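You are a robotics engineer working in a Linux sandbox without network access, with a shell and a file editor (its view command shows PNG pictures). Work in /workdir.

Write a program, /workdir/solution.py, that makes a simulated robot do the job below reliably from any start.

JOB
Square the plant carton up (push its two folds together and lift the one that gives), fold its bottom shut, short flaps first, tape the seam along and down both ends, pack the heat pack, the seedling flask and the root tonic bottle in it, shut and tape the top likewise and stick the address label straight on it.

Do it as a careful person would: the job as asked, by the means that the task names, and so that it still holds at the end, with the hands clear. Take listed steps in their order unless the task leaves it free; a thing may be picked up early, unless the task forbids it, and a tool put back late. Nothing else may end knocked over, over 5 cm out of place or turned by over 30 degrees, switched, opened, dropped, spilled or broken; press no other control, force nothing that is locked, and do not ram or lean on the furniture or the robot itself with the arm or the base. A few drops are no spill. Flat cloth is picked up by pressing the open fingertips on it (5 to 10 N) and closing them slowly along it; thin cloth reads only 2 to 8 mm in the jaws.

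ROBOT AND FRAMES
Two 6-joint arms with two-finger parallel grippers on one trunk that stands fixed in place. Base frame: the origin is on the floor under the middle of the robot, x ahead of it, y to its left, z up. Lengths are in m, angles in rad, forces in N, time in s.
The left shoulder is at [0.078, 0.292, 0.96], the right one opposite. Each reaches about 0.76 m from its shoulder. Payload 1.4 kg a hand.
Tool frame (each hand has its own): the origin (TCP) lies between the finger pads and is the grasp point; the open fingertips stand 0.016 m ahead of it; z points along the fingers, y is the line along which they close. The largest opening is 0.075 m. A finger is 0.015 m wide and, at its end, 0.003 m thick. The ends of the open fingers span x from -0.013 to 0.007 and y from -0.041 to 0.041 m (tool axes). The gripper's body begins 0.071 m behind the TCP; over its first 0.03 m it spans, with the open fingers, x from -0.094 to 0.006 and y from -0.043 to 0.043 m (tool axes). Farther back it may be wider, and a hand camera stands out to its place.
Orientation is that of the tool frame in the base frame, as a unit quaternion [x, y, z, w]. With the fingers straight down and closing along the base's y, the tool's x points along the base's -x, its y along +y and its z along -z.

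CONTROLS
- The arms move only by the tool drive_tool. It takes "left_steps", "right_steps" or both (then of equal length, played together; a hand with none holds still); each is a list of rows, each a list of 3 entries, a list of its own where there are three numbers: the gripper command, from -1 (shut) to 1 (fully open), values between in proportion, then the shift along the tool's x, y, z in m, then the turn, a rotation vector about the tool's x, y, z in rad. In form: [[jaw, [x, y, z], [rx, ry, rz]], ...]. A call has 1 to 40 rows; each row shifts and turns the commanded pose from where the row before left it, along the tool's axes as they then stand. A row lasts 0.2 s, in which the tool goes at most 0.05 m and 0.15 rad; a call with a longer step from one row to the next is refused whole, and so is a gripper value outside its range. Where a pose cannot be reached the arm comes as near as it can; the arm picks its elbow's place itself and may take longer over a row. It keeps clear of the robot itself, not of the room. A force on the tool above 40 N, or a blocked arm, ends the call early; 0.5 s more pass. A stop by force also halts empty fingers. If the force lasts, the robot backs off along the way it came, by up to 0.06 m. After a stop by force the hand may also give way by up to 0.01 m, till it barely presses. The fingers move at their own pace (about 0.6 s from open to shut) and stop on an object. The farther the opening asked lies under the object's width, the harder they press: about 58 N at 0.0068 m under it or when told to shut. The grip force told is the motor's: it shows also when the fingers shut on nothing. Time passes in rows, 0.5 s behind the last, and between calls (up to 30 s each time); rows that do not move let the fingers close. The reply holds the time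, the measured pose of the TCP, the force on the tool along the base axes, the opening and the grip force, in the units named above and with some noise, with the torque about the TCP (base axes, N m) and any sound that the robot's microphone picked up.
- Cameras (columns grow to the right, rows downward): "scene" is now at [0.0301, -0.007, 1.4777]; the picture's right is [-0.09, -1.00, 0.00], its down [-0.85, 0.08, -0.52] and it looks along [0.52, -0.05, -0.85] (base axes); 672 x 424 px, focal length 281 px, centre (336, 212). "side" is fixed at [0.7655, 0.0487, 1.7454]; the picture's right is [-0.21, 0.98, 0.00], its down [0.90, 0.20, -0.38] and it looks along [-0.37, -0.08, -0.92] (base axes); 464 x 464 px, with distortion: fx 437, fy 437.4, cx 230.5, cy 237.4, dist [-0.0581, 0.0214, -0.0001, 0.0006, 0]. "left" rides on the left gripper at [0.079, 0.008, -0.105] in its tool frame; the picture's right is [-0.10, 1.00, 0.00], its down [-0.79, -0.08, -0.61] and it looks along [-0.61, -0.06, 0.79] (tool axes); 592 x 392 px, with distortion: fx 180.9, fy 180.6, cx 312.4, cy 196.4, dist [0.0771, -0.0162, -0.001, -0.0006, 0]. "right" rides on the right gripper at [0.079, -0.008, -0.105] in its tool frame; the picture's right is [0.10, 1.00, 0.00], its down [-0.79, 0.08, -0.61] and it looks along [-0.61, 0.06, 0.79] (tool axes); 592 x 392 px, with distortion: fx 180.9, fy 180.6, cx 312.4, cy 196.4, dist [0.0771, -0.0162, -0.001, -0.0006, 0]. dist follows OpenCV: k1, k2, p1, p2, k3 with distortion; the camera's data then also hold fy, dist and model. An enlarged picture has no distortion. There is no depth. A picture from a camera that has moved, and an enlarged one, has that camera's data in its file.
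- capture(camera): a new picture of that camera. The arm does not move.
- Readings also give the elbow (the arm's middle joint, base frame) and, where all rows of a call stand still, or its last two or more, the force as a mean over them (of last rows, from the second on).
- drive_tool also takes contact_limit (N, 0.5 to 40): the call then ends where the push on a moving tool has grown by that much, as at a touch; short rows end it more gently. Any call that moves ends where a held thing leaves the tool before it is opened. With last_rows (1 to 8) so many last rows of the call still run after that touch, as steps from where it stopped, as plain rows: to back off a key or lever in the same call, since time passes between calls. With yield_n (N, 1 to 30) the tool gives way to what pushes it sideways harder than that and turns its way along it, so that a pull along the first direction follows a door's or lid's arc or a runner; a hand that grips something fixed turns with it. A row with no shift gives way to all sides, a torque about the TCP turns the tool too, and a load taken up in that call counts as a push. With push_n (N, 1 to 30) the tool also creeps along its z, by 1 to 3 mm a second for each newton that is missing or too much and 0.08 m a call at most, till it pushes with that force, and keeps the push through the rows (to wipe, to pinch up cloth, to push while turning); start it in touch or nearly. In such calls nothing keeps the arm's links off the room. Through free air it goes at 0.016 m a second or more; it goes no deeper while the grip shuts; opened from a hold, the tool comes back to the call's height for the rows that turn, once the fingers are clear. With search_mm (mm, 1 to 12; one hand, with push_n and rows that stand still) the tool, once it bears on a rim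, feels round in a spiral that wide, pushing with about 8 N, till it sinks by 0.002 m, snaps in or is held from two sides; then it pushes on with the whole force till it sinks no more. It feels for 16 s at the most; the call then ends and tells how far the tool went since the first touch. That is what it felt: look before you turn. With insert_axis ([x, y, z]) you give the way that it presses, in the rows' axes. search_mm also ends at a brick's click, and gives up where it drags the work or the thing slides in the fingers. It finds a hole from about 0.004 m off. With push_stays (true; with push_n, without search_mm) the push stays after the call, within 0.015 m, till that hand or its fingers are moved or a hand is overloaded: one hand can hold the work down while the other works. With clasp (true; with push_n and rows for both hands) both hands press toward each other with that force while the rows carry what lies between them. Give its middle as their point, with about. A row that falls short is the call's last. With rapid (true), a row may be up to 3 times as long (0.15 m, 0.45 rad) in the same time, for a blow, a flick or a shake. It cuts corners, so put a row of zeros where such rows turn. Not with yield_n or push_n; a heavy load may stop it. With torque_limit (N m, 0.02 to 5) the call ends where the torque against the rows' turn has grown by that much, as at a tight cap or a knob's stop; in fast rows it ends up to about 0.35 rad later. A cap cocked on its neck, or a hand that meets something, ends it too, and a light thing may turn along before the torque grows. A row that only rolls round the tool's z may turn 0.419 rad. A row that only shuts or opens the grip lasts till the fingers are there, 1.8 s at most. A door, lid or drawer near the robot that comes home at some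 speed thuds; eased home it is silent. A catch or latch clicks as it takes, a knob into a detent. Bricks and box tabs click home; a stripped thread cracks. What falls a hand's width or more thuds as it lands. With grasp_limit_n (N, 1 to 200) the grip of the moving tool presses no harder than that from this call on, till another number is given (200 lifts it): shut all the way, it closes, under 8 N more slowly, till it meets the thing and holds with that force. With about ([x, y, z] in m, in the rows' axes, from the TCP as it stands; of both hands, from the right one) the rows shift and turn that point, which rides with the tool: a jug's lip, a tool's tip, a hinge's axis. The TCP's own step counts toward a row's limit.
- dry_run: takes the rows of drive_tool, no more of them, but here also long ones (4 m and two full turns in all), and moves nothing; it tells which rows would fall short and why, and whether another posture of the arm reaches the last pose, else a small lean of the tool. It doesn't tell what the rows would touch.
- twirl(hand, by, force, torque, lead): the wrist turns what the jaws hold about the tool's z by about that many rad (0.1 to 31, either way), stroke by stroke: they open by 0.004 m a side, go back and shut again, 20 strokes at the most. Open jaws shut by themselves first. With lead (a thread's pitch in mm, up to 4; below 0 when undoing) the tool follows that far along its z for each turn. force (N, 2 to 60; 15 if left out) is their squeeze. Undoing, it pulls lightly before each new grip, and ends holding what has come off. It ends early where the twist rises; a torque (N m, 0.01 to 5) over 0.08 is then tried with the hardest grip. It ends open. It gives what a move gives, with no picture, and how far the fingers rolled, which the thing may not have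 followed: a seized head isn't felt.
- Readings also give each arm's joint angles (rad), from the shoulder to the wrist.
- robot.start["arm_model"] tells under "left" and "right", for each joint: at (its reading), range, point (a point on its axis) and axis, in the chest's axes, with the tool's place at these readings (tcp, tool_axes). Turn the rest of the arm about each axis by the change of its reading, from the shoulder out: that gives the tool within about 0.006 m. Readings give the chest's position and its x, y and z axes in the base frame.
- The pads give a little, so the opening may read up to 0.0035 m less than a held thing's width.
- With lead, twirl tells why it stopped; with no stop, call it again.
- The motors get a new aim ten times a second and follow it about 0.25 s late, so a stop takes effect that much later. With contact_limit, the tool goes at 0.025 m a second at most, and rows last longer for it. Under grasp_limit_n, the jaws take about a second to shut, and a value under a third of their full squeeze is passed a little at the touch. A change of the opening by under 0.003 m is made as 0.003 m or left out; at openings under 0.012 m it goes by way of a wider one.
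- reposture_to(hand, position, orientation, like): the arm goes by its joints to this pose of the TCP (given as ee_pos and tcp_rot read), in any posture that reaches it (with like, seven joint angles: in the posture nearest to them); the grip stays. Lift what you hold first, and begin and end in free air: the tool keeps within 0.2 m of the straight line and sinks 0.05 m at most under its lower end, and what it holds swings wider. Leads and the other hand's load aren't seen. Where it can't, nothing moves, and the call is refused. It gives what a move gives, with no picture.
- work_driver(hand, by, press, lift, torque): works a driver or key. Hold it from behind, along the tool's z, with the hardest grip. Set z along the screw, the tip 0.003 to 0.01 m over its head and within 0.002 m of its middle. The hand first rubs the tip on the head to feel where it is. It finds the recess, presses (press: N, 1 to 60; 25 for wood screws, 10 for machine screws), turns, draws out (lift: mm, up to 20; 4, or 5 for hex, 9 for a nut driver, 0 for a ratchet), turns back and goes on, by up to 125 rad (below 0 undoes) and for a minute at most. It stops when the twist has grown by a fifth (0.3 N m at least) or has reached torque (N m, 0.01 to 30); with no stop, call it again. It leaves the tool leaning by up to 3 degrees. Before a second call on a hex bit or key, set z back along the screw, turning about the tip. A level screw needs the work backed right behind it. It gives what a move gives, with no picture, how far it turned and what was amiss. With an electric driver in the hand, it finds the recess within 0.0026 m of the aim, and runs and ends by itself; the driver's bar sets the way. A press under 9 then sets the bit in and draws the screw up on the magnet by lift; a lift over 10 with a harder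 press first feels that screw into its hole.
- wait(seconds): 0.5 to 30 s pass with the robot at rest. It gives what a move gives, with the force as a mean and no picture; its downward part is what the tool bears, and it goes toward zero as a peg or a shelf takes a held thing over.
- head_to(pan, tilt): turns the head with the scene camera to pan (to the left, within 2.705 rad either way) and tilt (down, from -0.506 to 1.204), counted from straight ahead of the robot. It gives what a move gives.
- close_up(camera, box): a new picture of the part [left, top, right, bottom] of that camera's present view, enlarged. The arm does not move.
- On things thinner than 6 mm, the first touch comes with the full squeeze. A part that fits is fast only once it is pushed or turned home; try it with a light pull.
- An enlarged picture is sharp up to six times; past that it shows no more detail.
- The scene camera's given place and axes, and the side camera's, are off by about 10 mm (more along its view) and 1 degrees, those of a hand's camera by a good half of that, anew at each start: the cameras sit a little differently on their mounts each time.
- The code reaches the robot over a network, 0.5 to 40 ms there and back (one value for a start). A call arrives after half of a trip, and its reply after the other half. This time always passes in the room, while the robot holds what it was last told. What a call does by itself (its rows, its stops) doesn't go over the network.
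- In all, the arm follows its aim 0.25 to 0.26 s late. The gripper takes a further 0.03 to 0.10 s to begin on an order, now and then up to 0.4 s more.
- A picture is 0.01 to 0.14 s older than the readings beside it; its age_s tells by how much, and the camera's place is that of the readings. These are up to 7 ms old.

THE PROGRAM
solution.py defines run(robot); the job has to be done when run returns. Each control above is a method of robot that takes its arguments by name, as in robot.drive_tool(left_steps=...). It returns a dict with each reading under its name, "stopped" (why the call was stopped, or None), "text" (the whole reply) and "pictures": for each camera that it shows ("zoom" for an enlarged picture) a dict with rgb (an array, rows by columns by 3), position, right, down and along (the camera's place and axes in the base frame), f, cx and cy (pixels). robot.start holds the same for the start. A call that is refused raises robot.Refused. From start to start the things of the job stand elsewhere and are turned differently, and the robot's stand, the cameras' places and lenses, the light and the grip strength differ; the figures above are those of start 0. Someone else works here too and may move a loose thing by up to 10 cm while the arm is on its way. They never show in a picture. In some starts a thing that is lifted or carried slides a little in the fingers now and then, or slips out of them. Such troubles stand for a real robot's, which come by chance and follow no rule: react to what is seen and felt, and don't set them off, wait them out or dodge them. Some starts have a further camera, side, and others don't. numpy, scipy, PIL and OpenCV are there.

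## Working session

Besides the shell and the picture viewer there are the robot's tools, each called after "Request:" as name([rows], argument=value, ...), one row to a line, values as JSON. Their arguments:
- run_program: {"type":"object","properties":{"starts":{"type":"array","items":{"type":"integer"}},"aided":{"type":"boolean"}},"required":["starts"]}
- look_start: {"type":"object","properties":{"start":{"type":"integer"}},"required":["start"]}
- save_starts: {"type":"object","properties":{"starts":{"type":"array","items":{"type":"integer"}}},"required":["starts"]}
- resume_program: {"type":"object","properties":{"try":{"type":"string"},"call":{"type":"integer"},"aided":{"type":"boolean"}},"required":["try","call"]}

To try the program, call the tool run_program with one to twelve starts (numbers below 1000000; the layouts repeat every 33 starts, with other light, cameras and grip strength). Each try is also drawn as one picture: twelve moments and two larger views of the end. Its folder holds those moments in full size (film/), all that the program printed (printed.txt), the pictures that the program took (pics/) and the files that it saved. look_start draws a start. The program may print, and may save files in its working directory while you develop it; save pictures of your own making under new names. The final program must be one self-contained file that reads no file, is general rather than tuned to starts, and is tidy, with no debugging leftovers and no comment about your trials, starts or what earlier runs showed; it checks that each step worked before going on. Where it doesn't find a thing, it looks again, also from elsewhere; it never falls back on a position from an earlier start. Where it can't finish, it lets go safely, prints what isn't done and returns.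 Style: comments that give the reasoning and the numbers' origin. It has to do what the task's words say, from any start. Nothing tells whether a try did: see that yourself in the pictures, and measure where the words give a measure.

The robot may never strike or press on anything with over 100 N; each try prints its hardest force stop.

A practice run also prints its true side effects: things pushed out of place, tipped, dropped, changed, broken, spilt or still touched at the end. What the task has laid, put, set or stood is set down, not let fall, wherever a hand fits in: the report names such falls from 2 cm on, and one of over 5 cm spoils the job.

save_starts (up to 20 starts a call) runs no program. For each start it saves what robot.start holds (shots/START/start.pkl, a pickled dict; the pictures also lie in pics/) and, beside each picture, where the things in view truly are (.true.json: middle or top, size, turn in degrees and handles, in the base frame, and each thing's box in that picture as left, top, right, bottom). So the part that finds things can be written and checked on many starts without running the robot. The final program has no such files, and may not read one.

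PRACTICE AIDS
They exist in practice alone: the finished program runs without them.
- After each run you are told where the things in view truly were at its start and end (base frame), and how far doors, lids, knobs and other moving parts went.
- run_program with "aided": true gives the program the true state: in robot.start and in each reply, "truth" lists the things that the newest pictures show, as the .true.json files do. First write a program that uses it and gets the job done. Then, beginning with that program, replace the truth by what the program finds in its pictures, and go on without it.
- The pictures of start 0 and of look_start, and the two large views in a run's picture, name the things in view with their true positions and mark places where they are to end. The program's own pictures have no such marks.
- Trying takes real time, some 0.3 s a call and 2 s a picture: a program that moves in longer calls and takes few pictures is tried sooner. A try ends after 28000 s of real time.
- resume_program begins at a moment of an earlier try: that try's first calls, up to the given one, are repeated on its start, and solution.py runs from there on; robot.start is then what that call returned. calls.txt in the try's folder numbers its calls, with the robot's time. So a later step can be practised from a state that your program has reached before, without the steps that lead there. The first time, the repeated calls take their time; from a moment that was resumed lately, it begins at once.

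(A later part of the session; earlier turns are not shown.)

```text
truly, parts that move: plant carton back bottom flap turns from 90 (shut) to 0 (open) degrees: 0 at the start, -22.8 to 90.5 on the way, 90 at the end; plant carton left bottom flap turns from 90 (shut) to 0 (open) degrees: 0 at the start, 0 to 154.8 on the way, 89.9 at the end; plant carton back wall turns from 90 (shut) to 0 (open) degrees: 178 at the start, 45 to 178 on the way, 89.2 at the end; plant carton front bottom flap turns from 90 (shut) to 0 (open) degrees: 0 at the start, -1.5 to 90.6 on the way, 90 at the end; plant carton left wall turns from 90 (shut) to 0 (open) degrees: 2 at the start, 2 to 135 on the way, 90.8 at the end; plant carton back top flap turns from 90 (shut) to 0 (open) degrees: 0 at the start, -1.2 to 90.6 on the way, 90.5 at the end; plant carton left top flap turns from 90 (shut) to 0 (open) degrees: 0 at the start, -0.5 to 154.9 on the way, 94.4 at the end; plant carton front top flap turns from 90 (shut) to 0 (open) degrees: 0 at the start, -0.9 to 90.7 on the way, 90.6 at the end

start 314: the program ran to its end; ended at 1283 s after 798 calls; force stops 0; side effects: none; picture: runs/167_start314/film.png
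truly, at the start (base frame, m): plant carton middle [0.467, 0.049, 0.742], turned -86.0 degrees; heat pack middle [0.593, 0.217, 0.751], turned 60.0 degrees; plant carton inside top [0.418, 0.046, 0.818], turned -86.0 degrees; seedling flask middle [0.442, 0.234, 0.779], turned 173.0 degrees; root tonic bottle middle [0.711, 0.214, 0.781], turned 143.0 degrees; address label middle [0.585, -0.263, 0.815], turned -128.0 degrees; plant carton back bottom flap middle [0.383, -0.106, 0.751], turned to 0.0 degrees (shut 90.0, open 0.0); plant carton front bottom flap middle [0.374, 0.044, 0.742], turned to 0.0 degrees (shut 90.0, open 0.0); plant carton left bottom flap middle [0.375, 0.079, 0.748], turned to 0.0 degrees (shut 90.0, open 0.0); plant carton back wall middle [0.477, -0.1, 0.751], turned to 178.0 degrees (shut 90.0, open 0.0); plant carton left wall middle [0.465, 0.085, 0.748], turned to 2.0 degrees (shut 90.0, open 0.0); plant carton back top flap middle [0.57, -0.094, 0.751], turned to 0.0 degrees (shut 90.0, open 0.0); green tape gun middle [0.517, 0.37, 0.769], turned 1.0 degrees; plant carton front top flap middle [0.561, 0.055, 0.742], turned to 0.0 degrees (shut 90.0, open 0.0); plant carton left top flap middle [0.555, 0.09, 0.748], turned to 0.0 degrees (shut 90.0, open 0.0)
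truly, at the end (base frame, m): plant carton middle [0.504, -0.008, 0.797], turned -149.0 degrees; heat pack middle [0.406, 0.043, 0.758], turned -151.0 degrees; plant carton inside top [0.464, 0.058, 0.748], turned -149.0 degrees; seedling flask middle [0.485, 0.026, 0.783], turned -50.0 degrees; root tonic bottle middle [0.452, 0.099, 0.784], turned 115.0 degrees; address label middle [0.447, 0.089, 0.855], turned -60.0 degrees; pot deck middle [0.518, -0.595, 0.754], turned -2.0 degrees; parts block middle [0.408, -0.82, 0.748], turned -90.0 degrees; green tape gun middle [0.509, 0.369, 0.769], turned 1.0 degrees; level float middle [0.408, -0.863, 0.789], turned -90.0 degrees
truly, parts that move: plant carton back bottom flap turns from 90 (shut) to 0 (open) degrees: 0 at the start, -20.7 to 90.3 on the way, 90 at the end; plant carton front bottom flap turns from 90 (shut) to 0 (open) degrees: 0 at the start, -0.1 to 90.4 on the way, 90 at the end; plant carton left bottom flap turns from 90 (shut) to 0 (open) degrees: 0 at the start, 0 to 153.9 on the way, 89.7 at the end; plant carton back wall turns from 90 (shut) to 0 (open) degrees: 178 at the start, 45 to 178 on the way, 88.9 at the end; plant carton left wall turns from 90 (shut) to 0 (open) degrees: 2 at the start, 2 to 135 on the way, 91.1 at the end; plant carton back top flap turns from 90 (shut) to 0 (open) degrees: 0 at the start, -0.6 to 90.4 on the way, 90.4 at the end; plant carton front top flap turns from 90 (shut) to 0 (open) degrees: 0 at the start, -2.4 to 90.4 on the way, 90.4 at the end; plant carton left top flap turns from 90 (shut) to 0 (open) degrees: 0 at the start, -0.6 to 155.7 on the way, 91.8 at the end

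start 315: the program ran to its end; ended at 1496 s after 976 calls; force stops 0; side effects: none; picture: runs/167_start315/film.png
truly, at the start (base frame, m): heat pack middle [0.587, 0.308, 0.751], turned -7.0 degrees; plant carton inside top [0.426, 0.137, 0.818], turned -100.0 degrees; seedling flask middle [0.386, 0.306, 0.779], turned 151.0 degrees; root tonic bottle middle [0.68, 0.108, 0.781], turned -26.0 degrees; address label middle [0.424, -0.217, 0.815], turned -93.0 degrees; plant carton left bottom flap middle [0.392, 0.179, 0.748], turned to 0.0 degrees (shut 90.0, open 0.0); plant carton back bottom flap middle [0.355, -0.002, 0.751], turned to 0.0 degrees (shut 90.0, open 0.0); plant carton front bottom flap middle [0.382, 0.146, 0.742], turned to 0.0 degrees (shut 90.0, open 0.0); plant carton left wall middle [0.481, 0.163, 0.748], turned to 2.0 degrees (shut 90.0, open 0.0); green tape gun middle [0.499, 0.428, 0.769], turned -2.0 degrees; plant carton back wall middle [0.447, -0.019, 0.751], turned to 178.0 degrees (shut 90.0, open 0.0); label feeder middle [0.45, -0.219, 0.777], turned -93.0 degrees; plant carton left top flap middle [0.569, 0.147, 0.748], turned to 0.0 degrees (shut 90.0, open 0.0); plant carton back top flap middle [0.539, -0.036, 0.751], turned to 0.0 degrees (shut 90.0, open 0.0); plant carton front top flap middle [0.567, 0.111, 0.742], turned to 0.0 degrees (shut 90.0, open 0.0)
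truly, at the end (base frame, m): plant carton middle [0.507, -0.008, 0.797], turned -150.0 degrees; heat pack middle [0.405, 0.04, 0.758], turned -150.0 degrees; plant carton inside top [0.469, 0.058, 0.748], turned -150.0 degrees; seedling flask middle [0.492, 0.026, 0.783], turned -55.0 degrees; root tonic bottle middle [0.463, 0.101, 0.784], turned -76.0 degrees; address label middle [0.449, 0.092, 0.855], turned -60.0 degrees; pot deck middle [0.518, -0.545, 0.754], turned -2.0 degrees; green tape gun middle [0.489, 0.428, 0.769], turned -2.0 degrees; parts block middle [0.408, -0.77, 0.748], turned -90.0 degrees; level float middle [0.408, -0.813, 0.789], turned -90.0 degrees; level tube middle [0.408, -0.862, 0.78], turned -90.0 degrees; label feeder middle [0.45, -0.219, 0.777], turned -93.0 degrees
truly, parts that move: plant carton left bottom flap turns from 90 (shut) to 0 (open) degrees: 0 at the start, 0 to 153.2 on the way, 89.7 at the end; plant carton back bottom flap turns from 90 (shut) to 0 (open) degrees: 0 at the start, -22.1 to 90.4 on the way, 90 at the end; plant carton front bottom flap turns from 90 (shut) to 0 (open) degrees: 0 at the start, -0.1 to 90.4 on the way, 90 at the end; plant carton left wall turns from 90 (shut) to 0 (open) degrees: 2 at the start, 2 to 135 on the way, 90.4 at the end; plant carton back wall turns from 90 (shut) to 0 (open) degrees: 178 at the start, 45 to 178 on the way, 89.6 at the end; plant carton left top flap turns from 90 (shut) to 0 (open) degrees: 0 at the start, -1.5 to 149.1 on the way, 91.2 at the end; plant carton back top flap turns from 90 (shut) to 0 (open) degrees: 0 at the start, -0.9 to 90.4 on the way, 90.4 at the end; plant carton front top flap turns from 90 (shut) to 0 (open) degrees: 0 at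 the start, -2.1 to 90.4 on the way, 90.4 at the end

start 316: the program ran to its end; ended at 1307 s after 819 calls; force stops 0; side effects: none; picture: runs/167_start316/film.png
truly, at the start (base frame, m): plant carton middle [0.465, 0.071, 0.742], turned -64.0 degrees; heat pack middle [0.67, 0.244, 0.751], turned 172.0 degrees; plant carton inside top [0.42, 0.05, 0.818], turned -64.0 degrees; seedling flask middle [0.406, 0.246, 0.779], turned -122.0 degrees; root tonic bottle middle [0.659, 0.073, 0.781], turned 149.0 degrees; address label middle [0.57, -0.317, 0.815], turned -108.0 degrees; plant carton back bottom flap middle [0.445, -0.105, 0.751], turned to 0.0 degrees (shut 90.0, open 0.0); plant carton left bottom flap middle [0.369, 0.064, 0.748], turned to 0.0 degrees (shut 90.0, open 0.0); plant carton front bottom flap middle [0.38, 0.031, 0.742], turned to 0.0 degrees (shut 90.0, open 0.0); plant carton left wall middle [0.45, 0.103, 0.748], turned to 2.0 degrees (shut 90.0, open 0.0); plant carton back wall middle [0.53, -0.064, 0.751], turned to 178.0 degrees (shut 90.0, open 0.0); green tape gun middle [0.486, 0.378, 0.769], turned -1.0 degrees; plant carton left top flap middle [0.531, 0.141, 0.748], turned to 0.0 degrees (shut 90.0, open 0.0); plant carton front top flap middle [0.55, 0.111, 0.742], turned to 0.0 degrees (shut 90.0, open 0.0); plant carton back top flap middle [0.614, -0.024, 0.751], turned to 0.0 degrees (shut 90.0, open 0.0); label feeder middle [0.595, -0.325, 0.777], turned -108.0 degrees
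truly, at the end (base frame, m): plant carton middle [0.494, -0.022, 0.797], turned -150.0 degrees; heat pack middle [0.39, 0.025, 0.758], turned 31.0 degrees; plant carton inside top [0.456, 0.045, 0.748], turned -150.0 degrees; seedling flask middle [0.475, 0.015, 0.783], turned 9.0 degrees; root tonic bottle middle [0.445, 0.081, 0.784], turned 136.0 degrees; address label middle [0.44, 0.076, 0.855], turned -60.0 degrees; pot deck middle [0.518, -0.595, 0.754], turned -2.0 degrees; green tape gun middle [0.477, 0.375, 0.769], turned 0.0 degrees; parts block middle [0.408, -0.82, 0.748], turned -90.0 degrees; level float middle [0.408, -0.863, 0.789], turned -90.0 degrees
truly, parts that move: plant carton back bottom flap turns from 90 (shut) to 0 (open) degrees: 0 at the start, -16.1 to 90.4 on the way, 90 at the end; plant carton left bottom flap turns from 90 (shut) to 0 (open) degrees: 0 at the start, 0 to 154.1 on the way, 89.7 at the end; plant carton front bottom flap turns from 90 (shut) to 0 (open) degrees: 0 at the start, -0.1 to 90.4 on the way, 90 at the end; plant carton left wall turns from 90 (shut) to 0 (open) degrees: 2 at the start, 2 to 135 on the way, 89 at the end; plant carton back wall turns from 90 (shut) to 0 (open) degrees: 178 at the start, 45 to 178 on the way, 91 at the end; plant carton left top flap turns from 90 (shut) to 0 (open) degrees: 0 at the start, -0.8 to 159.4 on the way, 93.8 at the end; plant carton front top flap turns from 90 (shut) to 0 (open) degrees: 0 at the start, -0.5 to 90.5 on the way, 90.4 at the end; plant carton back top flap turns from 90 (shut) to 0 (open) degrees: 0 at the start, -1.2 to 90.4 on the way, 90.4 at the end

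start 317: the program ran to its end; ended at 1375 s after 854 calls; force stops 0; side effects: none; picture: runs/167_start317/film.png
truly, at the start (base frame, m): plant carton middle [0.391, 0.063, 0.742], turned -90.0 degrees; heat pack middle [0.524, 0.239, 0.751], turned 78.0 degrees; plant carton inside top [0.342, 0.063, 0.818], turned -90.0 degrees; seedling flask middle [0.342, 0.248, 0.779], turned -91.0 degrees; root tonic bottle middle [0.406, 0.241, 0.781], turned -82.0 degrees; address label middle [0.468, -0.282, 0.815], turned -112.0 degrees; plant carton back bottom flap middle [0.297, -0.087, 0.751], turned to 0.0 degrees (shut 90.0, open 0.0); plant carton left bottom flap middle [0.301, 0.098, 0.748], turned to 0.0 degrees (shut 90.0, open 0.0); plant carton back wall middle [0.391, -0.087, 0.751], turned to 178.0 degrees (shut 90.0, open 0.0); plant carton left wall middle [0.391, 0.098, 0.748], turned to 2.0 degrees (shut 90.0, open 0.0); plant carton front bottom flap middle [0.297, 0.063, 0.742], turned to 0.0 degrees (shut 90.0, open 0.0); plant carton left top flap middle [0.481, 0.098, 0.748], turned to 0.0 degrees (shut 90.0, open 0.0); plant carton back top flap middle [0.485, -0.087, 0.751], turned to 0.0 degrees (shut 90.0, open 0.0); green tape gun middle [0.475, 0.378, 0.769], turned 1.0 degrees; plant carton front top flap middle [0.485, 0.063, 0.742], turned to 0.0 degrees (shut 90.0, open 0.0); label feeder middle [0.492, -0.292, 0.777], turned -112.0 degrees
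truly, at the end (base frame, m): plant carton middle [0.491, -0.021, 0.797], turned -149.0 degrees; heat pack middle [0.395, 0.029, 0.758], turned -149.0 degrees; plant carton inside top [0.452, 0.044, 0.748], turned -149.0 degrees; seedling flask middle [0.473, 0.011, 0.783], turned 62.0 degrees; root tonic bottle middle [0.439, 0.086, 0.784], turned -137.0 degrees; address label middle [0.434, 0.075, 0.855], turned -60.0 degrees; pot deck middle [0.468, -0.595, 0.754], turned -2.0 degrees; green tape gun middle [0.469, 0.379, 0.769], turned 1.0 degrees; parts block middle [0.358, -0.82, 0.748], turned -90.0 degrees; level float middle [0.358, -0.863, 0.789], turned -90.0 degrees; label feeder middle [0.492, -0.292, 0.777], turned -112.0 degrees; folded green t-shirt middle [0.605, 0.661, 0.769], turned -89.0 degrees; folded green t-shirt middle [0.613, 0.652, 0.749], turned -91.0 degrees; level tube middle [0.358, -0.912, 0.78], turned -90.0 degrees
truly, parts that move: plant carton back bottom flap turns from 90 (shut) to 0 (open) degrees: 0 at the start, -23.9 to 90.3 on the way, 90 at the end; plant carton left bottom flap turns from 90 (shut) to 0 (open) degrees: 0 at the start, 0 to 154.4 on the way, 89.7 at the end; plant carton back wall turns from 90 (shut) to 0 (open) degrees: 178 at the start, 45 to 178 on the way, 90.1 at the end; plant carton left wall turns from 90 (shut) to 0 (open) degrees: 2 at the start, 2 to 135 on the way, 89.9 at the end; plant carton front bottom flap turns from 90 (shut) to 0 (open) degrees: 0 at the start, -0.9 to 90.4 on the way, 90 at the end; plant carton left top flap turns from 90 (shut) to 0 (open) degrees: 0 at the start, 0 to 151.4 on the way, 90 at the end; plant carton back top flap turns from 90 (shut) to 0 (open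) degrees: 0 at the start, -0.7 to 90.3 on the way, 90.3 at the end; plant carton front top flap turns from 90 (shut) to 0 (open) degrees: 0 at the start, -1.6 to 90.3 on the way, 90.3 at the end

start 318: the program ran to its end; ended at 1424 s after 891 calls; force stops 0; side effects: none; picture: runs/167_start318/film.png
truly, at the start (base frame, m): plant carton middle [0.426, 0.103, 0.742], turned -93.0 degrees; heat pack middle [0.561, 0.28, 0.751], turned 15.0 degrees; plant carton inside top [0.377, 0.105, 0.818], turned -93.0 degrees; seedling flask middle [0.337, 0.271, 0.779], turned -28.0 degrees; root tonic bottle middle [0.646, 0.189, 0.781], turned 62.0 degrees; address label middle [0.425, -0.255, 0.815], turned -82.0 degrees; plant carton back bottom flap middle [0.326, -0.043, 0.751], turned to 0.0 degrees (shut 90.0, open 0.0); plant carton back wall middle [0.419, -0.047, 0.751], turned to 178.0 degrees (shut 90.0, open 0.0); plant carton front bottom flap middle [0.333, 0.107, 0.742], turned to 0.0 degrees (shut 90.0, open 0.0); plant carton left bottom flap middle [0.338, 0.142, 0.748], turned to 0.0 degrees (shut 90.0, open 0.0); plant carton left wall middle [0.428, 0.138, 0.748], turned to 2.0 degrees (shut 90.0, open 0.0); plant carton back top flap middle [0.513, -0.051, 0.751], turned to 0.0 degrees (shut 90.0, open 0.0); label feeder middle [0.451, -0.251, 0.777], turned -82.0 degrees; green tape gun middle [0.5, 0.416, 0.769], turned -5.0 degrees; plant carton front top flap middle [0.52, 0.098, 0.742], turned to 0.0 degrees (shut 90.0, open 0.0); plant carton left top flap middle [0.518, 0.134, 0.748], turned to 0.0 degrees (shut 90.0, open 0.0)
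truly, at the end (base frame, m): plant carton middle [0.486, -0.028, 0.797], turned -146.0 degrees; heat pack middle [0.381, 0.017, 0.758], turned -146.0 degrees; plant carton inside top [0.443, 0.036, 0.748], turned -146.0 degrees; seedling flask middle [0.467, 0.009, 0.783], turned 125.0 degrees; root tonic bottle middle [0.431, 0.078, 0.784], turned 35.0 degrees; address label middle [0.424, 0.069, 0.855], turned -56.0 degrees; pot deck middle [0.468, -0.545, 0.754], turned -2.0 degrees; parts block middle [0.358, -0.77, 0.748], turned -90.0 degrees; level float middle [0.358, -0.813, 0.789], turned -90.0 degrees; green tape gun middle [0.492, 0.415, 0.769], turned -6.0 degrees; level tube middle [0.358, -0.862, 0.78], turned -90.0 degrees; label feeder middle [0.451, -0.251, 0.777], turned -82.0 degrees; watering trough middle [0.538, -0.79, 0.771], turned -90.0 degrees; folded green t-shirt middle [0.605, 0.711, 0.769], turned -89.0 degrees
truly, parts that move: plant carton back bottom flap turns from 90 (shut) to 0 (open) degrees: 0 at the start, -24.4 to 90.3 on the way, 90 at the end; plant carton back wall turns from 90 (shut) to 0 (open) degrees: 178 at the start, 45 to 178 on the way, 88.8 at the end; plant carton front bottom flap turns from 90 (shut) to 0 (open) degrees: 0 at the start, -0.6 to 90.3 on the way, 90 at the end; plant carton left bottom flap turns from 90 (shut) to 0 (open) degrees: 0 at the start, 0 to 153.1 on the way, 89.7 at the end; plant carton left wall turns from 90 (shut) to 0 (open) degrees: 2 at the start, 2 to 135 on the way, 91.2 at the end; plant carton back top flap turns from 90 (shut) to 0 (open) degrees: 0 at the start, -1.2 to 90.3 on the way, 90.3 at the end; plant carton front top flap turns from 90 (shut) to 0 (open)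 degrees: 0 at the start, -1.4 to 90.3 on the way, 90.2 at the end; plant carton left top flap turns from 90 (shut) to 0 (open) degrees: 0 at the start, -0.2 to 151.1 on the way, 90 at the end
```

```bash
cd /workdir && ./dg 167 "" 900; cat src/j_fold.py
```

```text
start307: 
   S5  !! call 352 drive_tool row 8 (right hand): the held thing left the to | [352] MISHAP row 8 (right hand): the held thing left the tool; the com |  !! call 377 drive_tool row 4 (right hand): the held thing left the to | [377] MISHAP row 4 (right hand): the held thing left the tool; the com |  !! call 401 drive_tool row 6 (right hand): the held thing left the to | [401] MISHAP row 6 (right hand): the held thing left the tool; the com |  !! call 424 drive_tool row 5 (right hand): the held thing left the to | [424] MISHAP row 5 (right hand): the held thing left the tool; the com |  !! call 448 drive_tool row 5 (right hand): the held thing left the to | [448] MISHAP row 5 (right hand): the held thing left the tool; the com |  !! call 470 drive_tool row 5 (right hand): the held thing left the to | [470] MISHAP row 5 (right hand): the held thing left the tool; the com |  !! call 494 drive

start308: 
   S1  !! call 108 drive_tool row 1 (left hand): the held thing left the too | [108] MISHAP row 1 (left hand): the held thing left the tool; the comm
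   S5  !! call 336 drive_tool row 8 (right hand): the held thing left the to | [336] MISHAP row 8 (right hand): the held thing left the tool; the com |  !! call 361 drive_tool row 6 (right hand): the held thing left the to | [361] MISHAP row 6 (right hand): the held thing left the tool; the com |  !! call 387 drive_tool row 6 (right hand): the held thing left the to | [387] MISHAP row 6 (right hand): the held thing left the tool; the com | [414] MISHAP the hand was held up as it folded the flap+ |  !! call 455 drive_tool row 8 (left hand): the held thing left the too | [455] MISHAP row 8 (left hand): the held thing left the tool; the comm |  !! call 477 drive_tool row 10 (left hand): the held thing left the to | [477] MISHAP row 10 (left hand): the held thing left the tool; the com

start309: 
   S7  !! call 380 drive_tool row 5 (left hand): the held thing left the too | [380] MISHAP row 5 (left hand): the held thing left the tool; the comm | [411] MISHAP the gun is not to be seen+++++

start310: 
   S13  !! call 618 drive_tool row 3 (left hand): the held thing left the too |  !! call 619 drive_tool row 1 (right hand): the held thing left the to

start311: 
   S13  !! call 601 drive_tool row 3 (left hand): the held thing left the too

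start312: 
start313: 
   S4  !! call 289 drive_tool row 3 (right hand): the held thing left the to |  !! call 290 drive_tool row 1 (left hand): the held thing left the too
   S13  !! call 589 drive_tool row 3 (right hand): the held thing left the to |  !! call 590 drive_tool row 1 (left hand): the held thing left the too

start314: 
start315: 
   S3 [336] MISHAP it did not work
   S7  !! call 453 drive_tool row 5 (left hand): the arm was blocked; the co
   S13  !! call 720 drive_tool row 3 (right hand): the held thing left the to

start316: 
start317: 
   S2 [221] MISHAP the fingertips did not get into the carton
   S9  !! call 531 drive_tool None ["right hand out of reach, approached as 

start318: 
   S2 [230] MISHAP the fingertips did not get into the carton



# ---------------------------------------------------------- folding the flaps


def creasing_pose(hand, carton, lean, inward, up):
    """Fingers down astride a short wall, their middle this far inward and up from its rim; the hand leans back by lean."""
    s = SIDE[hand]
    return level_frame(carton) @ tip_pose(vec(-0.015, s * (END - BOARD / 2 - inward), HEIGHT / 2 - BOARD + up),
                                          rot(EY, -lean) @ rot(EX, -s * rad(8)) @ frame(-UP, EY))


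class Folding(Squaring):
    """The flaps are worked so that the forces cancel, for the light carton slides or tips under a newton."""

    def right_carton(self, xy, heading):
        """From standing on an end wall: tip it over by the uppermost flap and let it down on its bottom.

        The flap bends along, which spares the wrist a third of the turn.
        """
        self.bring_carton(TIPPING_SPOT, math.pi / 2, 0.05, rad(25))
        carton, flap = self.carton, uppermost_flap(self.carton)
        axis, states = level_frame(carton, 1)[:3, 1], []
        for s in np.linspace(0, 1, 17):
            R = rot(UP, s * s * wrap(heading + math.pi / 2 - heading_of(carton, 1))) @ rot(axis, s * math.pi / 2)
            states.append(Carton(R @ carton.T[:3, :3], carton.T[:2, 3] + s * (np.asarray(xy) - carton.T[:2, 3]), carton.angle, carton.flaps))
            states[-1].flaps[TOP][flap] = rad(24) * s
        _, arm, way = self.plan_pinch(flap, TOP, states, 0.02)
        upright = with_flaps(states[-1], [flap], rad(5))
        self.pinch_flap(arm, way[0], flap, TOP)
        self.set_carton(carton, upright, with_flaps(upright, [flap], rad(30)))      # if the flap slips out, it stays bent
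        self.rig.play({arm: way[1:9]})
        if DEBUG: DEBUG("half")
        self.rig.play({arm: through(arm.aim, way[9:], 0.015)})
        if DEBUG: DEBUG("down")
        if not arm.is_squeezing():
            raise Mishap("the flap has slipped from the jaws")
        self.leave_flap(arm, upright, flap)

    def open_short_flaps(self):
        """A short flap that leans in is in the way of packing. Bent back by as much, it comes to rest about upright."""
        for flap in SHORT_FLAPS:
            if (now := self.carton.flaps[TOP][flap]) > rad(15):
                states = [with_flaps(self.carton, [flap], angle) for angle in np.linspace(now, rad(-16), 9)]
                _, arm, way = self.plan_pinch(flap, TOP, states, 0.02)
                self.pinch_flap(arm, way[0], flap, TOP)
                arm.move(*way[1:], push=-3 * UP)
                self.rig.call("wait", seconds=SET_TIME)
                arm.move(*way[-2:4:-1])
                self.leave_flap(arm, states[5], flap)
                self.look_round()

    def crease_long_flap(self, flap, places, goal=None):
        """Pinch the flap and roll it about its crease, pressing down so that the carton does not roll along.

        That is done at the first of these places that leaves the wrist room; then the carton is slid on to its goal.
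        """
        best, now = (-1.0,), self.carton.flaps[self.carton.upper_end()][flap]
        angles = [*np.linspace(now, rad(73), 13)[1:], *np.radians((65, 57, 49, 42))]        # it springs back by two fifths
        for place in places:
            states = [self.carton] + slid(self.carton, *place, 8)
            states += [with_flaps(states[-1], [flap], angle) for angle in angles]
            states += slid(states[-1], *(goal or place), 8)
            best = max(best, (*self.plan_pinch(flap, self.carton.upper_end(), states, 0.015), states), key=lambda b: b[0])
            note("crease", place, best[0])
            if best[0] > 0.013:
                break
        _, arm, way, states = best
        self.pinch_flap(arm, way[0], flap, self.carton.upper_end())
        arm.move(*way[1:9], step=0.012, turn=0.06)
        arm.move(arm.aim, push=-3 * UP)
        self.rig.play({arm: way[9:21]}, {arm: arm.push})
        note("rolled", apart(arm.read(), arm.aim))
        if apart(arm.read(), arm.aim)[0] > 0.018:
            back = 9 + np.argmin(np.abs(np.array(angles[:12]) - rad(25)))
            arm.move(*way[19:back - 1:-1])
            self.leave_flap(arm, states[back], flap, 0.03)
            raise Mishap("the hand was held up as it folded the flap")
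        self.rig.call("wait", seconds=SET_TIME)
        if DEBUG: DEBUG("bent")
        arm.move(*way[21:25])
        arm.move(*way[25:], step=0.012, turn=0.06)
        arm.settle(0.002, 2)
        if DEBUG: DEBUG("back")
        self.leave_flap(arm, states[-1], flap, 0.02)

    def crease_far_flap(self):
        here, flap = self.carton.T[:2, 3], max(LONG_FLAPS, key=lambda flap: flap_frame(self.carton, flap, self.carton.upper_end())[0, 3])
        self.crease_long_flap(flap, [(here + d, rad(a)) for d in (vec(0, 0), vec(-0.02, 0)) for a in (90, 100, 80)])

    def crease_near_flap(self):
        flap = min(LONG_FLAPS, key=lambda flap: self.carton.flaps[self.carton.upper_end()][flap])
        self.crease_long_flap(flap, [(self.spot(vec(x, 0.01)), rad(a)) for x in (0.46, 0.48, 0.50) for a in (60, 52, 68)],
                              (self.taping_spot(), TAPING_HEADING))

    def bring_carton(self, xy, heading, distance, angle):
        """Slide it, unless it stands within this distance and angle of the place."""
        xy = self.spot(xy)
        for _ in range(3):
            turn = wrap(2 * (heading_of(self.carton, level_axis(self.carton)) - heading)) / 2
            if np.linalg.norm(self.carton.T[:2, 3] - xy) < distance and abs(turn) < angle:
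                return
            self.slide_carton(xy, heading)
            self.look_round()

    def fold_short_flaps(self):
        """Fold both short flaps in, and pinch each against its wall so that it stays down."""
        self.bring_carton(FOLDING_SPOT, math.pi / 2, 0.025, rad(10))
        arms, wide, narrow = self.rig.arms, 0.05, 0.018
        outside, over, down, pinch = (-0.045, 0.04), (wide / 2 - 0.006, 0.04), (wide / 2 - 0.006, -0.035), (narrow / 2 - 0.006, -0.035)
        leans = {arm: next((lean for lean in np.radians((17, 22, 27)) if
                            min(arm.margin(creasing_pose(arm.hand, self.carton, lean, *p)) for p in (outside, over, down, pinch)) > 0.08), rad(32))
                 for arm in arms}

        def go(working, place, gap, force=0.0, pace=0.01):
            for arm in working:
                arm.jaw = jaw_for(gap)
            self.rig.move_both(*(creasing_pose(arm.hand, self.carton, leans[arm], *place) if arm in working else arm.aim for arm in arms),
                               step=pace, pushes=[-force * UP if arm in working else arm.push for arm in arms])

        def fold(working):
            """Returns the hands whose jaws feel no flap springing against them, which it does with 1.3 N and more."""
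            go(working, over, wide)
            go(working, down, wide, 2)
            go(working, pinch, narrow, 1, 0.006)
            reply = self.rig.call("wait", seconds=SET_TIME)
            note("short flaps", reply["left_gripper_force"], reply["right_gripper_force"])
            return [arm for arm in arms if reply[arm.hand + "_gripper_force"] < 0.7]

        for arm in arms:
            arm.jaw, arm.push_at = jaw_for(wide), TIP_MIDDLE
            self.travel(arm, creasing_pose(arm.hand, self.carton, leans[arm], *outside))
            arm.settle(0.002)
        self.check_carton()
        missed = fold(arms)
        if len(missed) == 1:        # a flap that binds pushes the carton away, but now the other hand holds it
            go(missed, (pinch[0], FLAP + 0.02), narrow)
            go(missed, (outside[0], FLAP + 0.02), wide)
            go(missed, outside, wide)
            missed = fold(missed)
        if DEBUG: DEBUG("pinched")
        go(arms, down, wide)
        go(arms, over, wide, pace=0.02)
        if missed:
            raise Mishap("a short flap has not folded")
        self.set_carton(with_flaps(self.carton, SHORT_FLAPS, math.pi / 2))
```

```bash
cd /workdir && awk '/===== 4/,/===== 6/' runs/167_start307/log.txt | cut -c1-200 | head -50; ./rc 167 307 340 353 right; cat src/h_hold.py
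```

```text
===== 4 fold the bottom's short flaps in cpu 44
[326] carton False [0.4812 0.005  0.871 ] 88.99377075818244 [61720] fill 0.980 off 0.0006
[330] short flaps 2.1 2.0
[335] carton False [0.4819 0.0044 0.871 ] 88.99377075818244 [57742] fill 0.967 off 0.0065
[336] see label scene [ 0.4886 -0.2366] 6.060038509856375 share 1.00 moved 0.0000
[337] see bottle scene [0.3307 0.4933] 22.43116946244098 share 0.91 moved 0.0001
[338] see heat pack scene [0.5531 0.4967] 23.79791691095995 share 0.92 moved 0.0000
[339] see flask scene [0.4088 0.4932] 2.870839326147393 share 1.00 moved 0.0000
CKPT 5 340
===== 5 crease the bottom's far flap cpu 45
[340] pinch 2 left 51 0.01705255934973747
[340] pinch 2 right 45 0.02
[340] crease (array([0.4819, 0.0044]), 1.5707963267948966) 0.02
[342] carton False [0.4819 0.0038 0.871 ] 88.99377075818244 [61400] fill 0.968 off 0.0006
[343] at flap [-0.0011 -0.0001 -0.0052]
[348] pinch 0.07 0.0031 14.2
[351] rolled (np.float64(0.045586293268935256), np.float64(0.30669815553574514))
  !! call 352 drive_tool stopped in row 8 (right hand): the held thing left the tool; the commanded pose is now the measured one []
[352] MISHAP stopped in row 8 (right hand): the held thing left the tool; the commanded pose is now the measured one
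[362] carton False [0.4644 0.0019 0.871 ] 88.99377075818244 [61962] fill 0.955 off 0.0293
[363] see label scene [ 0.4886 -0.2365] 6.063886643977542 share 1.00 moved 0.0001
[364] see bottle scene [0.3306 0.4932] 23.02338061234432 share 0.91 moved 0.0001
[365] see heat pack scene [0.5531 0.4967] 23.806290392994804 share 0.93 moved 0.0000
[366] see flask scene [0.4088 0.4931] 2.1523651424109635 share 1.00 moved 0.0000
[366] pinch 2 left 27 -0.008628629280768057
[366] pinch 2 right 48 0.02
[366] crease (array([0.4644, 0.0019]), 1.5707963267948966) 0.02
[368] carton False [0.465  0.0025 0.871 ] 88.99377075818244 [55473] fill 0.956 off 0.0006
[370] at flap [ 0.0011 -0.0005 -0.0045]
[373] pinch 0.07 0.0031 20.1
[376] rolled (np.float64(0.04120659874651615), np.float64(0.1753169547602533))
  !! call 377 drive_tool stopped in row 4 (right hand): the held thing left the tool; the commanded pose is now the measured one []
[377] MISHAP stopped in row 4 (right hand): the held thing left the tool; the commanded pose is now the measured one
[387] carton False [0.45   0.0094 0.871 ] 88.99377075818244 [55100] fill 0.952 off 0.0243
[388] see label scene [ 0.4886 -0.2365] 6.073672855413489 share 1.00 moved 0.0000
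[389] see bottle scene [0.3307 0.4933] 21.113726299185483 share 0.91 moved 0.0001
[390] see heat pack scene [0.5531 0.4967] 23.79565469550591 share 0.93 moved 0.0000
[391] see flask scene [0.4088 0.4932] 2.3658227349902656 share 1.00 moved 0.0000
[391] pinch 2 left 27 -0.025402767560112914
[391] pinch 2 right 48 0.02
[391] crease (array([0.45  , 0.0094]), 1.5707963267948966) 0.02
[393] carton False [0.4494 0.0081 0.871 ] 88.99377075818244 [50914] fill 0.953 off 0.0022
[396] at flap [ 0.0001 -0.001   0.0008]
[397] pinch 0.07 0.0031 13.6
[400] rolled (np.float64(0.04151213578376847), np.float64(0.1634146434418929))
  !! call 401 drive_tool stopped in row 6 (right hand): the held thing left the tool; the commanded pose is now the measured one []
[401] MISHAP stopped in row 6 (right hand): the held thing left the tool; the commanded pose is now the measured one
[412] carton False [0.4375 0.0056 0.871 ] 88.99377075818244 [51359] fill 0.948 off 0.0138
[413] see label scene [ 0.4886 -0.2365] 6.0699196046326795 share 1.00 moved 0.0000
[414] see bottle scene [0.3308 0.4934] 18.830471412803526 share 0.91 moved 0.0001
340 close_ - aim [ 0.254 -0.544  1.007] told [ 0.247 -0.544  1.01 ] read [ 0.249 -0.545  1.009] q [-0.9   0.05  1.65  1.16  1.6   0.02] F [ 2. -2.  1.] op 0.050 
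341 drive_ 19 aim [ 0.559 -0.143  1.014] told [ 0.247 -0.544  1.01 ] read [ 0.554 -0.14   1.014] q [-0.02  0.99  0.77  1.38  0.42  1.54] F [ 7. -3.  2.] op 0.070 
342 close_ - aim [ 0.559 -0.143  1.014] told [ 0.556 -0.137  1.012] read [ 0.554 -0.14   1.014] q [-0.02  0.99  0.77  1.38  0.42  1.54] F [ 7. -3.  2.] op 0.070 
343 drive_ 4 aim [ 0.559 -0.101  0.987] told [ 0.556 -0.137  1.012] read [ 0.556 -0.097  0.982] q [0.07 0.93 1.02 1.01 0.42 1.76] F [11. -4. -1.] op 0.070 
344 drive_ 1 aim [ 0.559 -0.101  0.987] told [ 0.556 -0.096  0.989] read [ 0.558 -0.098  0.991] q [0.06 0.92 1.01 1.   0.42 1.76] F [-6.  2. -2.] op 0.070 
345 drive_ 1 aim [ 0.559 -0.101  0.987] told [ 0.558 -0.095  1.   ] read [ 0.557 -0.097  0.99 ] q [0.07 0.92 1.01 1.01 0.42 1.76] F [-12.   2.  -1.] op 0.070 
346 drive_ 1 aim [ 0.559 -0.101  0.987] told [ 0.557 -0.095  0.985] read [ 0.557 -0.097  0.99 ] q [0.07 0.92 1.01 1.01 0.42 1.76] F [-2.  0.  1.] op 0.070 
347 drive_ 1 aim [ 0.559 -0.101  0.987] told [ 0.556 -0.095  0.982] read [ 0.555 -0.098  0.981] q [0.06 0.93 1.04 0.99 0.42 1.77] F [-14.   4.  -2.] op 0.070 
348 drive_ 1 aim [ 0.559 -0.101  0.987] told [ 0.556 -0.095  0.98 ] read [ 0.556 -0.097  0.983] q [0.07 0.93 1.03 0.99 0.42 1.77] F [-1. -1.  2.] op 0.003 
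349 drive_ 8 aim [ 0.559 -0.101  0.987] told [ 0.556 -0.095  0.98 ] read [ 0.556 -0.097  0.983] q [0.07 0.93 1.03 0.99 0.42 1.77] F [-2. -1.  1.] op 0.003 
350 drive_ 1 aim [ 0.559 -0.101  0.987] told [ 0.556 -0.095  0.98 ] read [ 0.556 -0.097  0.981] q [0.07 0.93 1.03 0.99 0.42 1.77] F [-8.  2.  4.] op 0.003 
351 drive_ 12 aim [ 0.501 -0.101  0.944] told [ 0.556 -0.096  0.961] read [ 0.49  -0.099  0.995] q [ 0.07  0.6   2.   -0.82  0.37  1.93] F [-3. -3. 22.] op 0.027 
352 drive_ 8 aim [ 0.534 -0.101  0.982] told [ 0.498 -0.097  0.931] read [ 0.533 -0.099  0.988] q [0.07 0.68 1.52 0.34 0.43 1.77] F [-2.  0.  1.] op 0.010 stopped in row 8 (right hand): the held 
353 close_ - aim [ 0.533 -0.103  0.986] told [ 0.533 -0.099  0.988] read [ 0.533 -0.099  0.988] q [0.07 0.68 1.52 0.34 0.43 1.77] F [-2.  0.  1.] op 0.010 


# ------------------------------------------- watching the carton and sliding it

SHORT_FLAPS, LONG_FLAPS = (RIGHT, LEFT), (FRONT, BACK)
# Where the arms' reach and their joints' ranges serve each part of the work best.
FOLDING_SPOT, TIPPING_SPOT, PACKING_SPOT = vec(0.48, 0.0), vec(0.50, 0.0), vec(0.46, 0.01)
TAPING_HEADING = rad(28.5)       # of the seam: the gun arm passes on its left, the holding arm on its right
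STAND_OFF = pose((0, 0, -0.04))         # in the tool's frame: from where a flap is approached
TIP_CORNER = {1: vec(0.007, 0, TIP), -1: vec(-0.0065, 0, TIP)}       # on the camera's side and on the other; the pads grip there
DEBUG = None


def level_frame(carton, axis=0):
    """At the carton's middle: y along this one of its axes, to the robot's left; z up."""
    u = unit(carton.T[:3, axis] * (1, 1, 0))
    u *= np.sign(u[1])
    return pose(carton.T[:3, 3], np.column_stack([np.cross(u, UP), u, UP]))


def heading_of(carton, axis=0):
    return math.atan2(*level_frame(carton, axis)[1::-1, 1])


def with_flaps(carton, flaps, angle):
    """The carton with these of its upper flaps folded in by angle."""
    other = copy.copy(carton)
    other.flaps = {end: f.copy() for end, f in carton.flaps.items()}
    other.flaps[carton.upper_end()][list(flaps)] = angle
    return other


def level_axis(carton):
    """Its length, unless that stands upright."""
    return int(abs(carton.T[2, 0]) > 0.5)


def uppermost_flap(carton):
    """Of a carton that stands on end."""
    return RIGHT if carton.T[2, 0] < 0 else LEFT


def slid(carton, xy, heading, count):
    """The carton on its way over the table to xy and this heading, the first state left out."""
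    shift, turn = np.asarray(xy) - carton.T[:2, 3], wrap(2 * (heading - heading_of(carton, level_axis(carton)))) / 2
    return [carton.changed(s * shift, s * turn) for s in np.arange(1, count + 1) / count]


def flap_frame(carton, flap, end):
    """At the middle of a flap's crease: z toward its free edge, x toward its inner face."""
    a, b = carton.hinges()[[flap, (flap + 1) % 4]]
    inward = unit(np.cross(b - a, UP))
    return carton.T @ pose((a + b) / 2 - BOARD / 2 * inward + end * (HEIGHT / 2 - BOARD * (flap % 2)) * UP,
                           np.column_stack([inward, np.cross(end * UP, inward), end * UP]) @ rot(EY, carton.flaps[end][flap]))


def flap_grips(depth, flap):
    """Tool poses in a flap's frame that pinch it this far under its edge, the fingers coming from above or from one end."""
    return [pose((0, -side * along, FLAP - depth), pointing(side * math.pi / 2, rad(slope), roll))
            for along, slopes in ((0, (60, 45, 80)), (0.05, (60, 45, 80, 30)), (0.095, (45, 30, 22, 15)), (0.104, (22, 15, 8)))
            for slope in slopes for side in (-1, 1) for roll in (math.pi, 0) if along < 0.06 or flap in LONG_FLAPS]


def off_flap(T, F):
    """From T, the way off the flap whose frame is F: back a little, and over its free edge."""
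    return shifted(T @ pose((0, 0, -0.02)), 0.03 * F[:3, 2])


class Handling(Looking):
    """The carton's state is kept as a model, which is fitted to a picture after every move."""

    alarm_at = np.eye(4)

    def set_carton(self, carton, *or_else):
        """The state that the carton should be in, and those that it is in if the last move failed."""
        self.carton, self.or_else = carton, or_else
        self.things["carton"] = carton.hull()

    def see_carton(self, shear=False):
        """Find the carton near where it should be, or failing that farther off. Returns how far off it was."""
        guesses = (self.carton, *self.or_else)
        for far in (False, True):
            view = self.eyes.close(np.vstack([c.plates().reshape(-1, 3) for c in guesses]), margin=0.45 if far else 0.2)
            hidden = self.hiding()
            if self.carton.T[2, 2] > 0.9:       # what is packed in it or stuck on it is no card
                hidden = np.vstack([hidden, vec(*(self.carton.T[:3, 3] + RIM * UP), 0.04)])
            fits = [fit_carton(view, hidden, guess, shear, far) for guess in guesses]
            if self.taped:      # on end it has much the same outline as bottom up
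                fits = [(c, fill, score * (0.8 + 0.4 * tape_share(view, c) if c.T[2, 2] < -0.9 else 1)) for c, fill, score in fits]
            carton, fill, _ = max(fits, key=lambda fit: fit[2])
            off = np.abs(carton.plates() - self.carton.plates()).max()
            note("carton", far, carton.T[:3, 3], math.degrees(carton.angle), [int(f[2]) for f in fits], "fill %.3f off %.4f" % (fill, off))
            if fill > 0.8 if far else fill > 0.88 and off < 0.04:       # a true fit is filled by 0.9 and more
                self.set_carton(carton)
                return off
        raise Mishap("the carton is not to be seen")

    def look_round(self, shear=False):
        self.park()
        self.see_carton(shear)
        self.survey()

    def check_carton(self):
        """With the hands over the carton, a look is only good enough to tell whether it has been moved.

        If the free look after such an alarm finds it in the same place, the hands misled, and they would again.
        """
        before = self.carton
        if apart(before.T, self.alarm_at)[0] > 0.008:
            try:
                moved = self.see_carton() > 0.022
            except Mishap:
                moved = True
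            if moved:
                self.alarm_at = before.T
                raise Mishap("the carton has been moved")
            self.set_carton(before)

    def plan_pinch(self, flap, end, states, depth):
        """The room, the arm and its poses for holding this flap through these states of the carton."""
        frames = [flap_frame(c, flap, end) for c in states]
        ways, best = [[F @ grip for F in frames] for grip in flap_grips(depth, flap)], (-1.0,)
        free = self.carton_room(states[2::2]) + 0.005
        for arm in self.rig.arms:
            i, room = self.best_ways({arm: [[way[0] @ STAND_OFF, *way[::4], off_flap(way[-1], frames[-1])] for way in ways]},
                                     [states[0], *states[::4], states[-1]], {arm: BOARD}, pinched=(flap, end))
            note("pinch", flap, arm.hand, i, room)
            best = max(best, (min(room, free), arm, ways[i]), key=lambda b: b[0])
        return best

    def pinch_flap(self, arm, T, flap, end):
        """The flap may be bent a little, so the jaws come as wide open as there is room for."""
        opening = next((width for width in (0.07, 0.055) if
                        self.room_on(arm, [T @ STAND_OFF, T], [self.carton] * 2, width, 0.01, (flap, end)) > 0.01), 0.04)
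        arm.jaw, arm.push_at = jaw_for(opening), np.zeros(3)
        way, out = [T, T @ STAND_OFF], flap_frame(self.carton, flap, end)[:3, 2]
        while self.things["carton"].gap(self.balls(arm, way[-1], opening)[:FINGER_BALLS]) < 0.018 and len(way) < 7:
            way.append(lean_in(arm, shifted(way[-1] @ pose((0, 0, -0.005)), 0.01 * out)))
        self.park(self.other(arm))
        self.travel(arm, way.pop())
        self.check_carton()
        arm.settle(0.003, 2)
        arm.move(*way[::-1], step=0.015)
        note("at flap", arm.read()[:3, 3] - T[:3, 3])
        arm.settle(0.002)
        arm.grip(PINCH, 10)
        note("pinch", opening, arm.opening(), self.rig.reply[arm.hand + "_gripper_force"])
        if not arm.is_squeezing():      # the grip sometimes comes late
            self.rig.call("wait", seconds=1)
        if not arm.is_squeezing():
            raise Mishap("the jaws missed the flap")

    def leave_flap(self, arm, carton, flap, opening=0.04):
        """Let go, and draw the whole hand clear of the carton, which stands like this now."""
        arm.grip(jaw_for(opening))
        self.set_carton(carton)
        way = [lean_in(arm, off_flap(arm.aim, flap_frame(carton, flap, carton.upper_end())))]
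        while self.things["carton"].gap(self.balls(arm, way[-1])) < 0.02 and len(way) < 6:
            way.append(lean_in(arm, shifted(way[-1], 0.02 * UP)))
        arm.move(*way, step=0.02)

    def spot(self, xy):
        """This place, or the nearest to its left at which the carton can turn without touching the feeder."""
        while self.things["feeder"].gap(np.array([(*xy, TABLE + 0.04, math.hypot(END, SIDE_WALL))])) < 0.01:
            xy = xy + vec(0, 0.005)
        return xy

    def taping_spot(self):
        """The bottom's seam lies higher than the top's, so it must be nearer for the gun to reach its far end."""
        return self.spot(vec(max(0.42, self.table_edge + 0.078) if self.carton.upper_end() == BOTTOM else 0.45, 0.045))

    def lead_by_flap(self, xy, heading):
        """Slide the standing carton by an upper long flap, or if it is on end by the uppermost one. Returns whether there was room."""
        states, end, best = [self.carton] + slid(self.carton, xy, heading, 12), self.carton.upper_end(), (-1.0,)
        flaps = [uppermost_flap(self.carton)] if level_axis(self.carton) else LONG_FLAPS
        for flap in sorted(flaps, key=lambda flap: flap_frame(self.carton, flap, end)[0, 3]):
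            if best[0] < 0.012:
                best = max(best, (*self.plan_pinch(flap, end, states, 0.012), flap), key=lambda b: b[0])
        note("slide", xy, heading, best[0])
        if best[0] < 0:
            return False
        _, arm, way, flap = best
        self.pinch_flap(arm, way[0], flap, end)
        self.rig.play({arm: through(arm.aim, way[1:], 0.012, 0.06)})
        arm.settle(0.002)
        self.leave_flap(arm, states[-1], flap)
        return True

    def plan_push(self, arm, states):
        """The room and the way for pushing the lying tube sideways, with both fingertips at the foot of a short wall.

        A push on a leaning wall would fold the tube up, so there the fingertips glide on the table and meet the fold.
        """
        s, height = SIDE[arm.hand], 0.03 if states[0].angle > rad(75) else 0.001
        foot = vec(0, FLAT_HALF[1] - (s < 0) * LENGTH + s * BOARD, height)
        holds = [tip_pose(foot, rot(EX, -s * rad(lean)) @ frame(-UP, -s * side * EX), TIP_CORNER[side])
                 for lean in ((35, 50, 62) if height > 0.01 else (0, 5, 10)) for side in (1, -1)]
        frames = [c.as_flat() for c in states]
        ways = [[frames[0] @ shifted(T, (0, 0.015 * s, z)) for z in (0.04, 0)] + [C @ T for C in frames] for T in holds]
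        i, room = self.best_ways({arm: [[shifted(T, 0.01 * UP) for T in way] for way in ways]}, states[:1] * 2 + states, {arm: MAX_OPENING}, 0.01)
        note("push", arm.hand, i, room)
        return min(room, self.carton_room(states[1:])), ways[i]

    def push_tube(self, arm, way, goal):
        arm.jaw, arm.push_at = OPEN, vec(0, 0, TIP)
        self.travel(arm, way[0])
        self.check_carton()
        arm.move(shifted(way[1], 0.006 * UP), step=0.015)
        arm.settle()
        arm.move(way[1], push=-UP)
        arm.move(*way[2:], step=0.008, push=-UP + unit((way[-1] - way[2])[:3, 3]))
        arm.move(way[-1] @ inv(way[2]) @ way[0], step=0.015)
        self.set_carton(goal)
        self.park()
        self.see_carton(shear=True)

    def with_room(self, plan):
        """plan(carton) gives its room first. If that is short, a lying tube is pushed to where it is not."""
        best = plan(self.carton)
        most, push = best[0] + 0.002, None
        for dy in (-0.04, 0.04, -0.07, -0.10, 0.07, -0.13) if abs(self.carton.T[2, 2]) < 0.5 else ():
            if most > 0.009:
                break
            states = [self.carton] + slid(self.carton, self.carton.T[:2, 3] + (0, dy), math.pi / 2, 4)
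            arm = self.rig.left if dy < 0 else self.rig.right
            room, way = self.plan_push(arm, states)
            if room > most and (room := min(room, plan(states[-1])[0])) > most:
                most, push = room, (arm, way, states[-1])
        note("with room", best[0], most, push and push[2].T[:2, 3])
        if push:
            self.push_tube(*push)
            best = plan(self.carton)
        if best[0] < -0.004:
            raise Mishap("the hands find no room at the carton")
        return best
```

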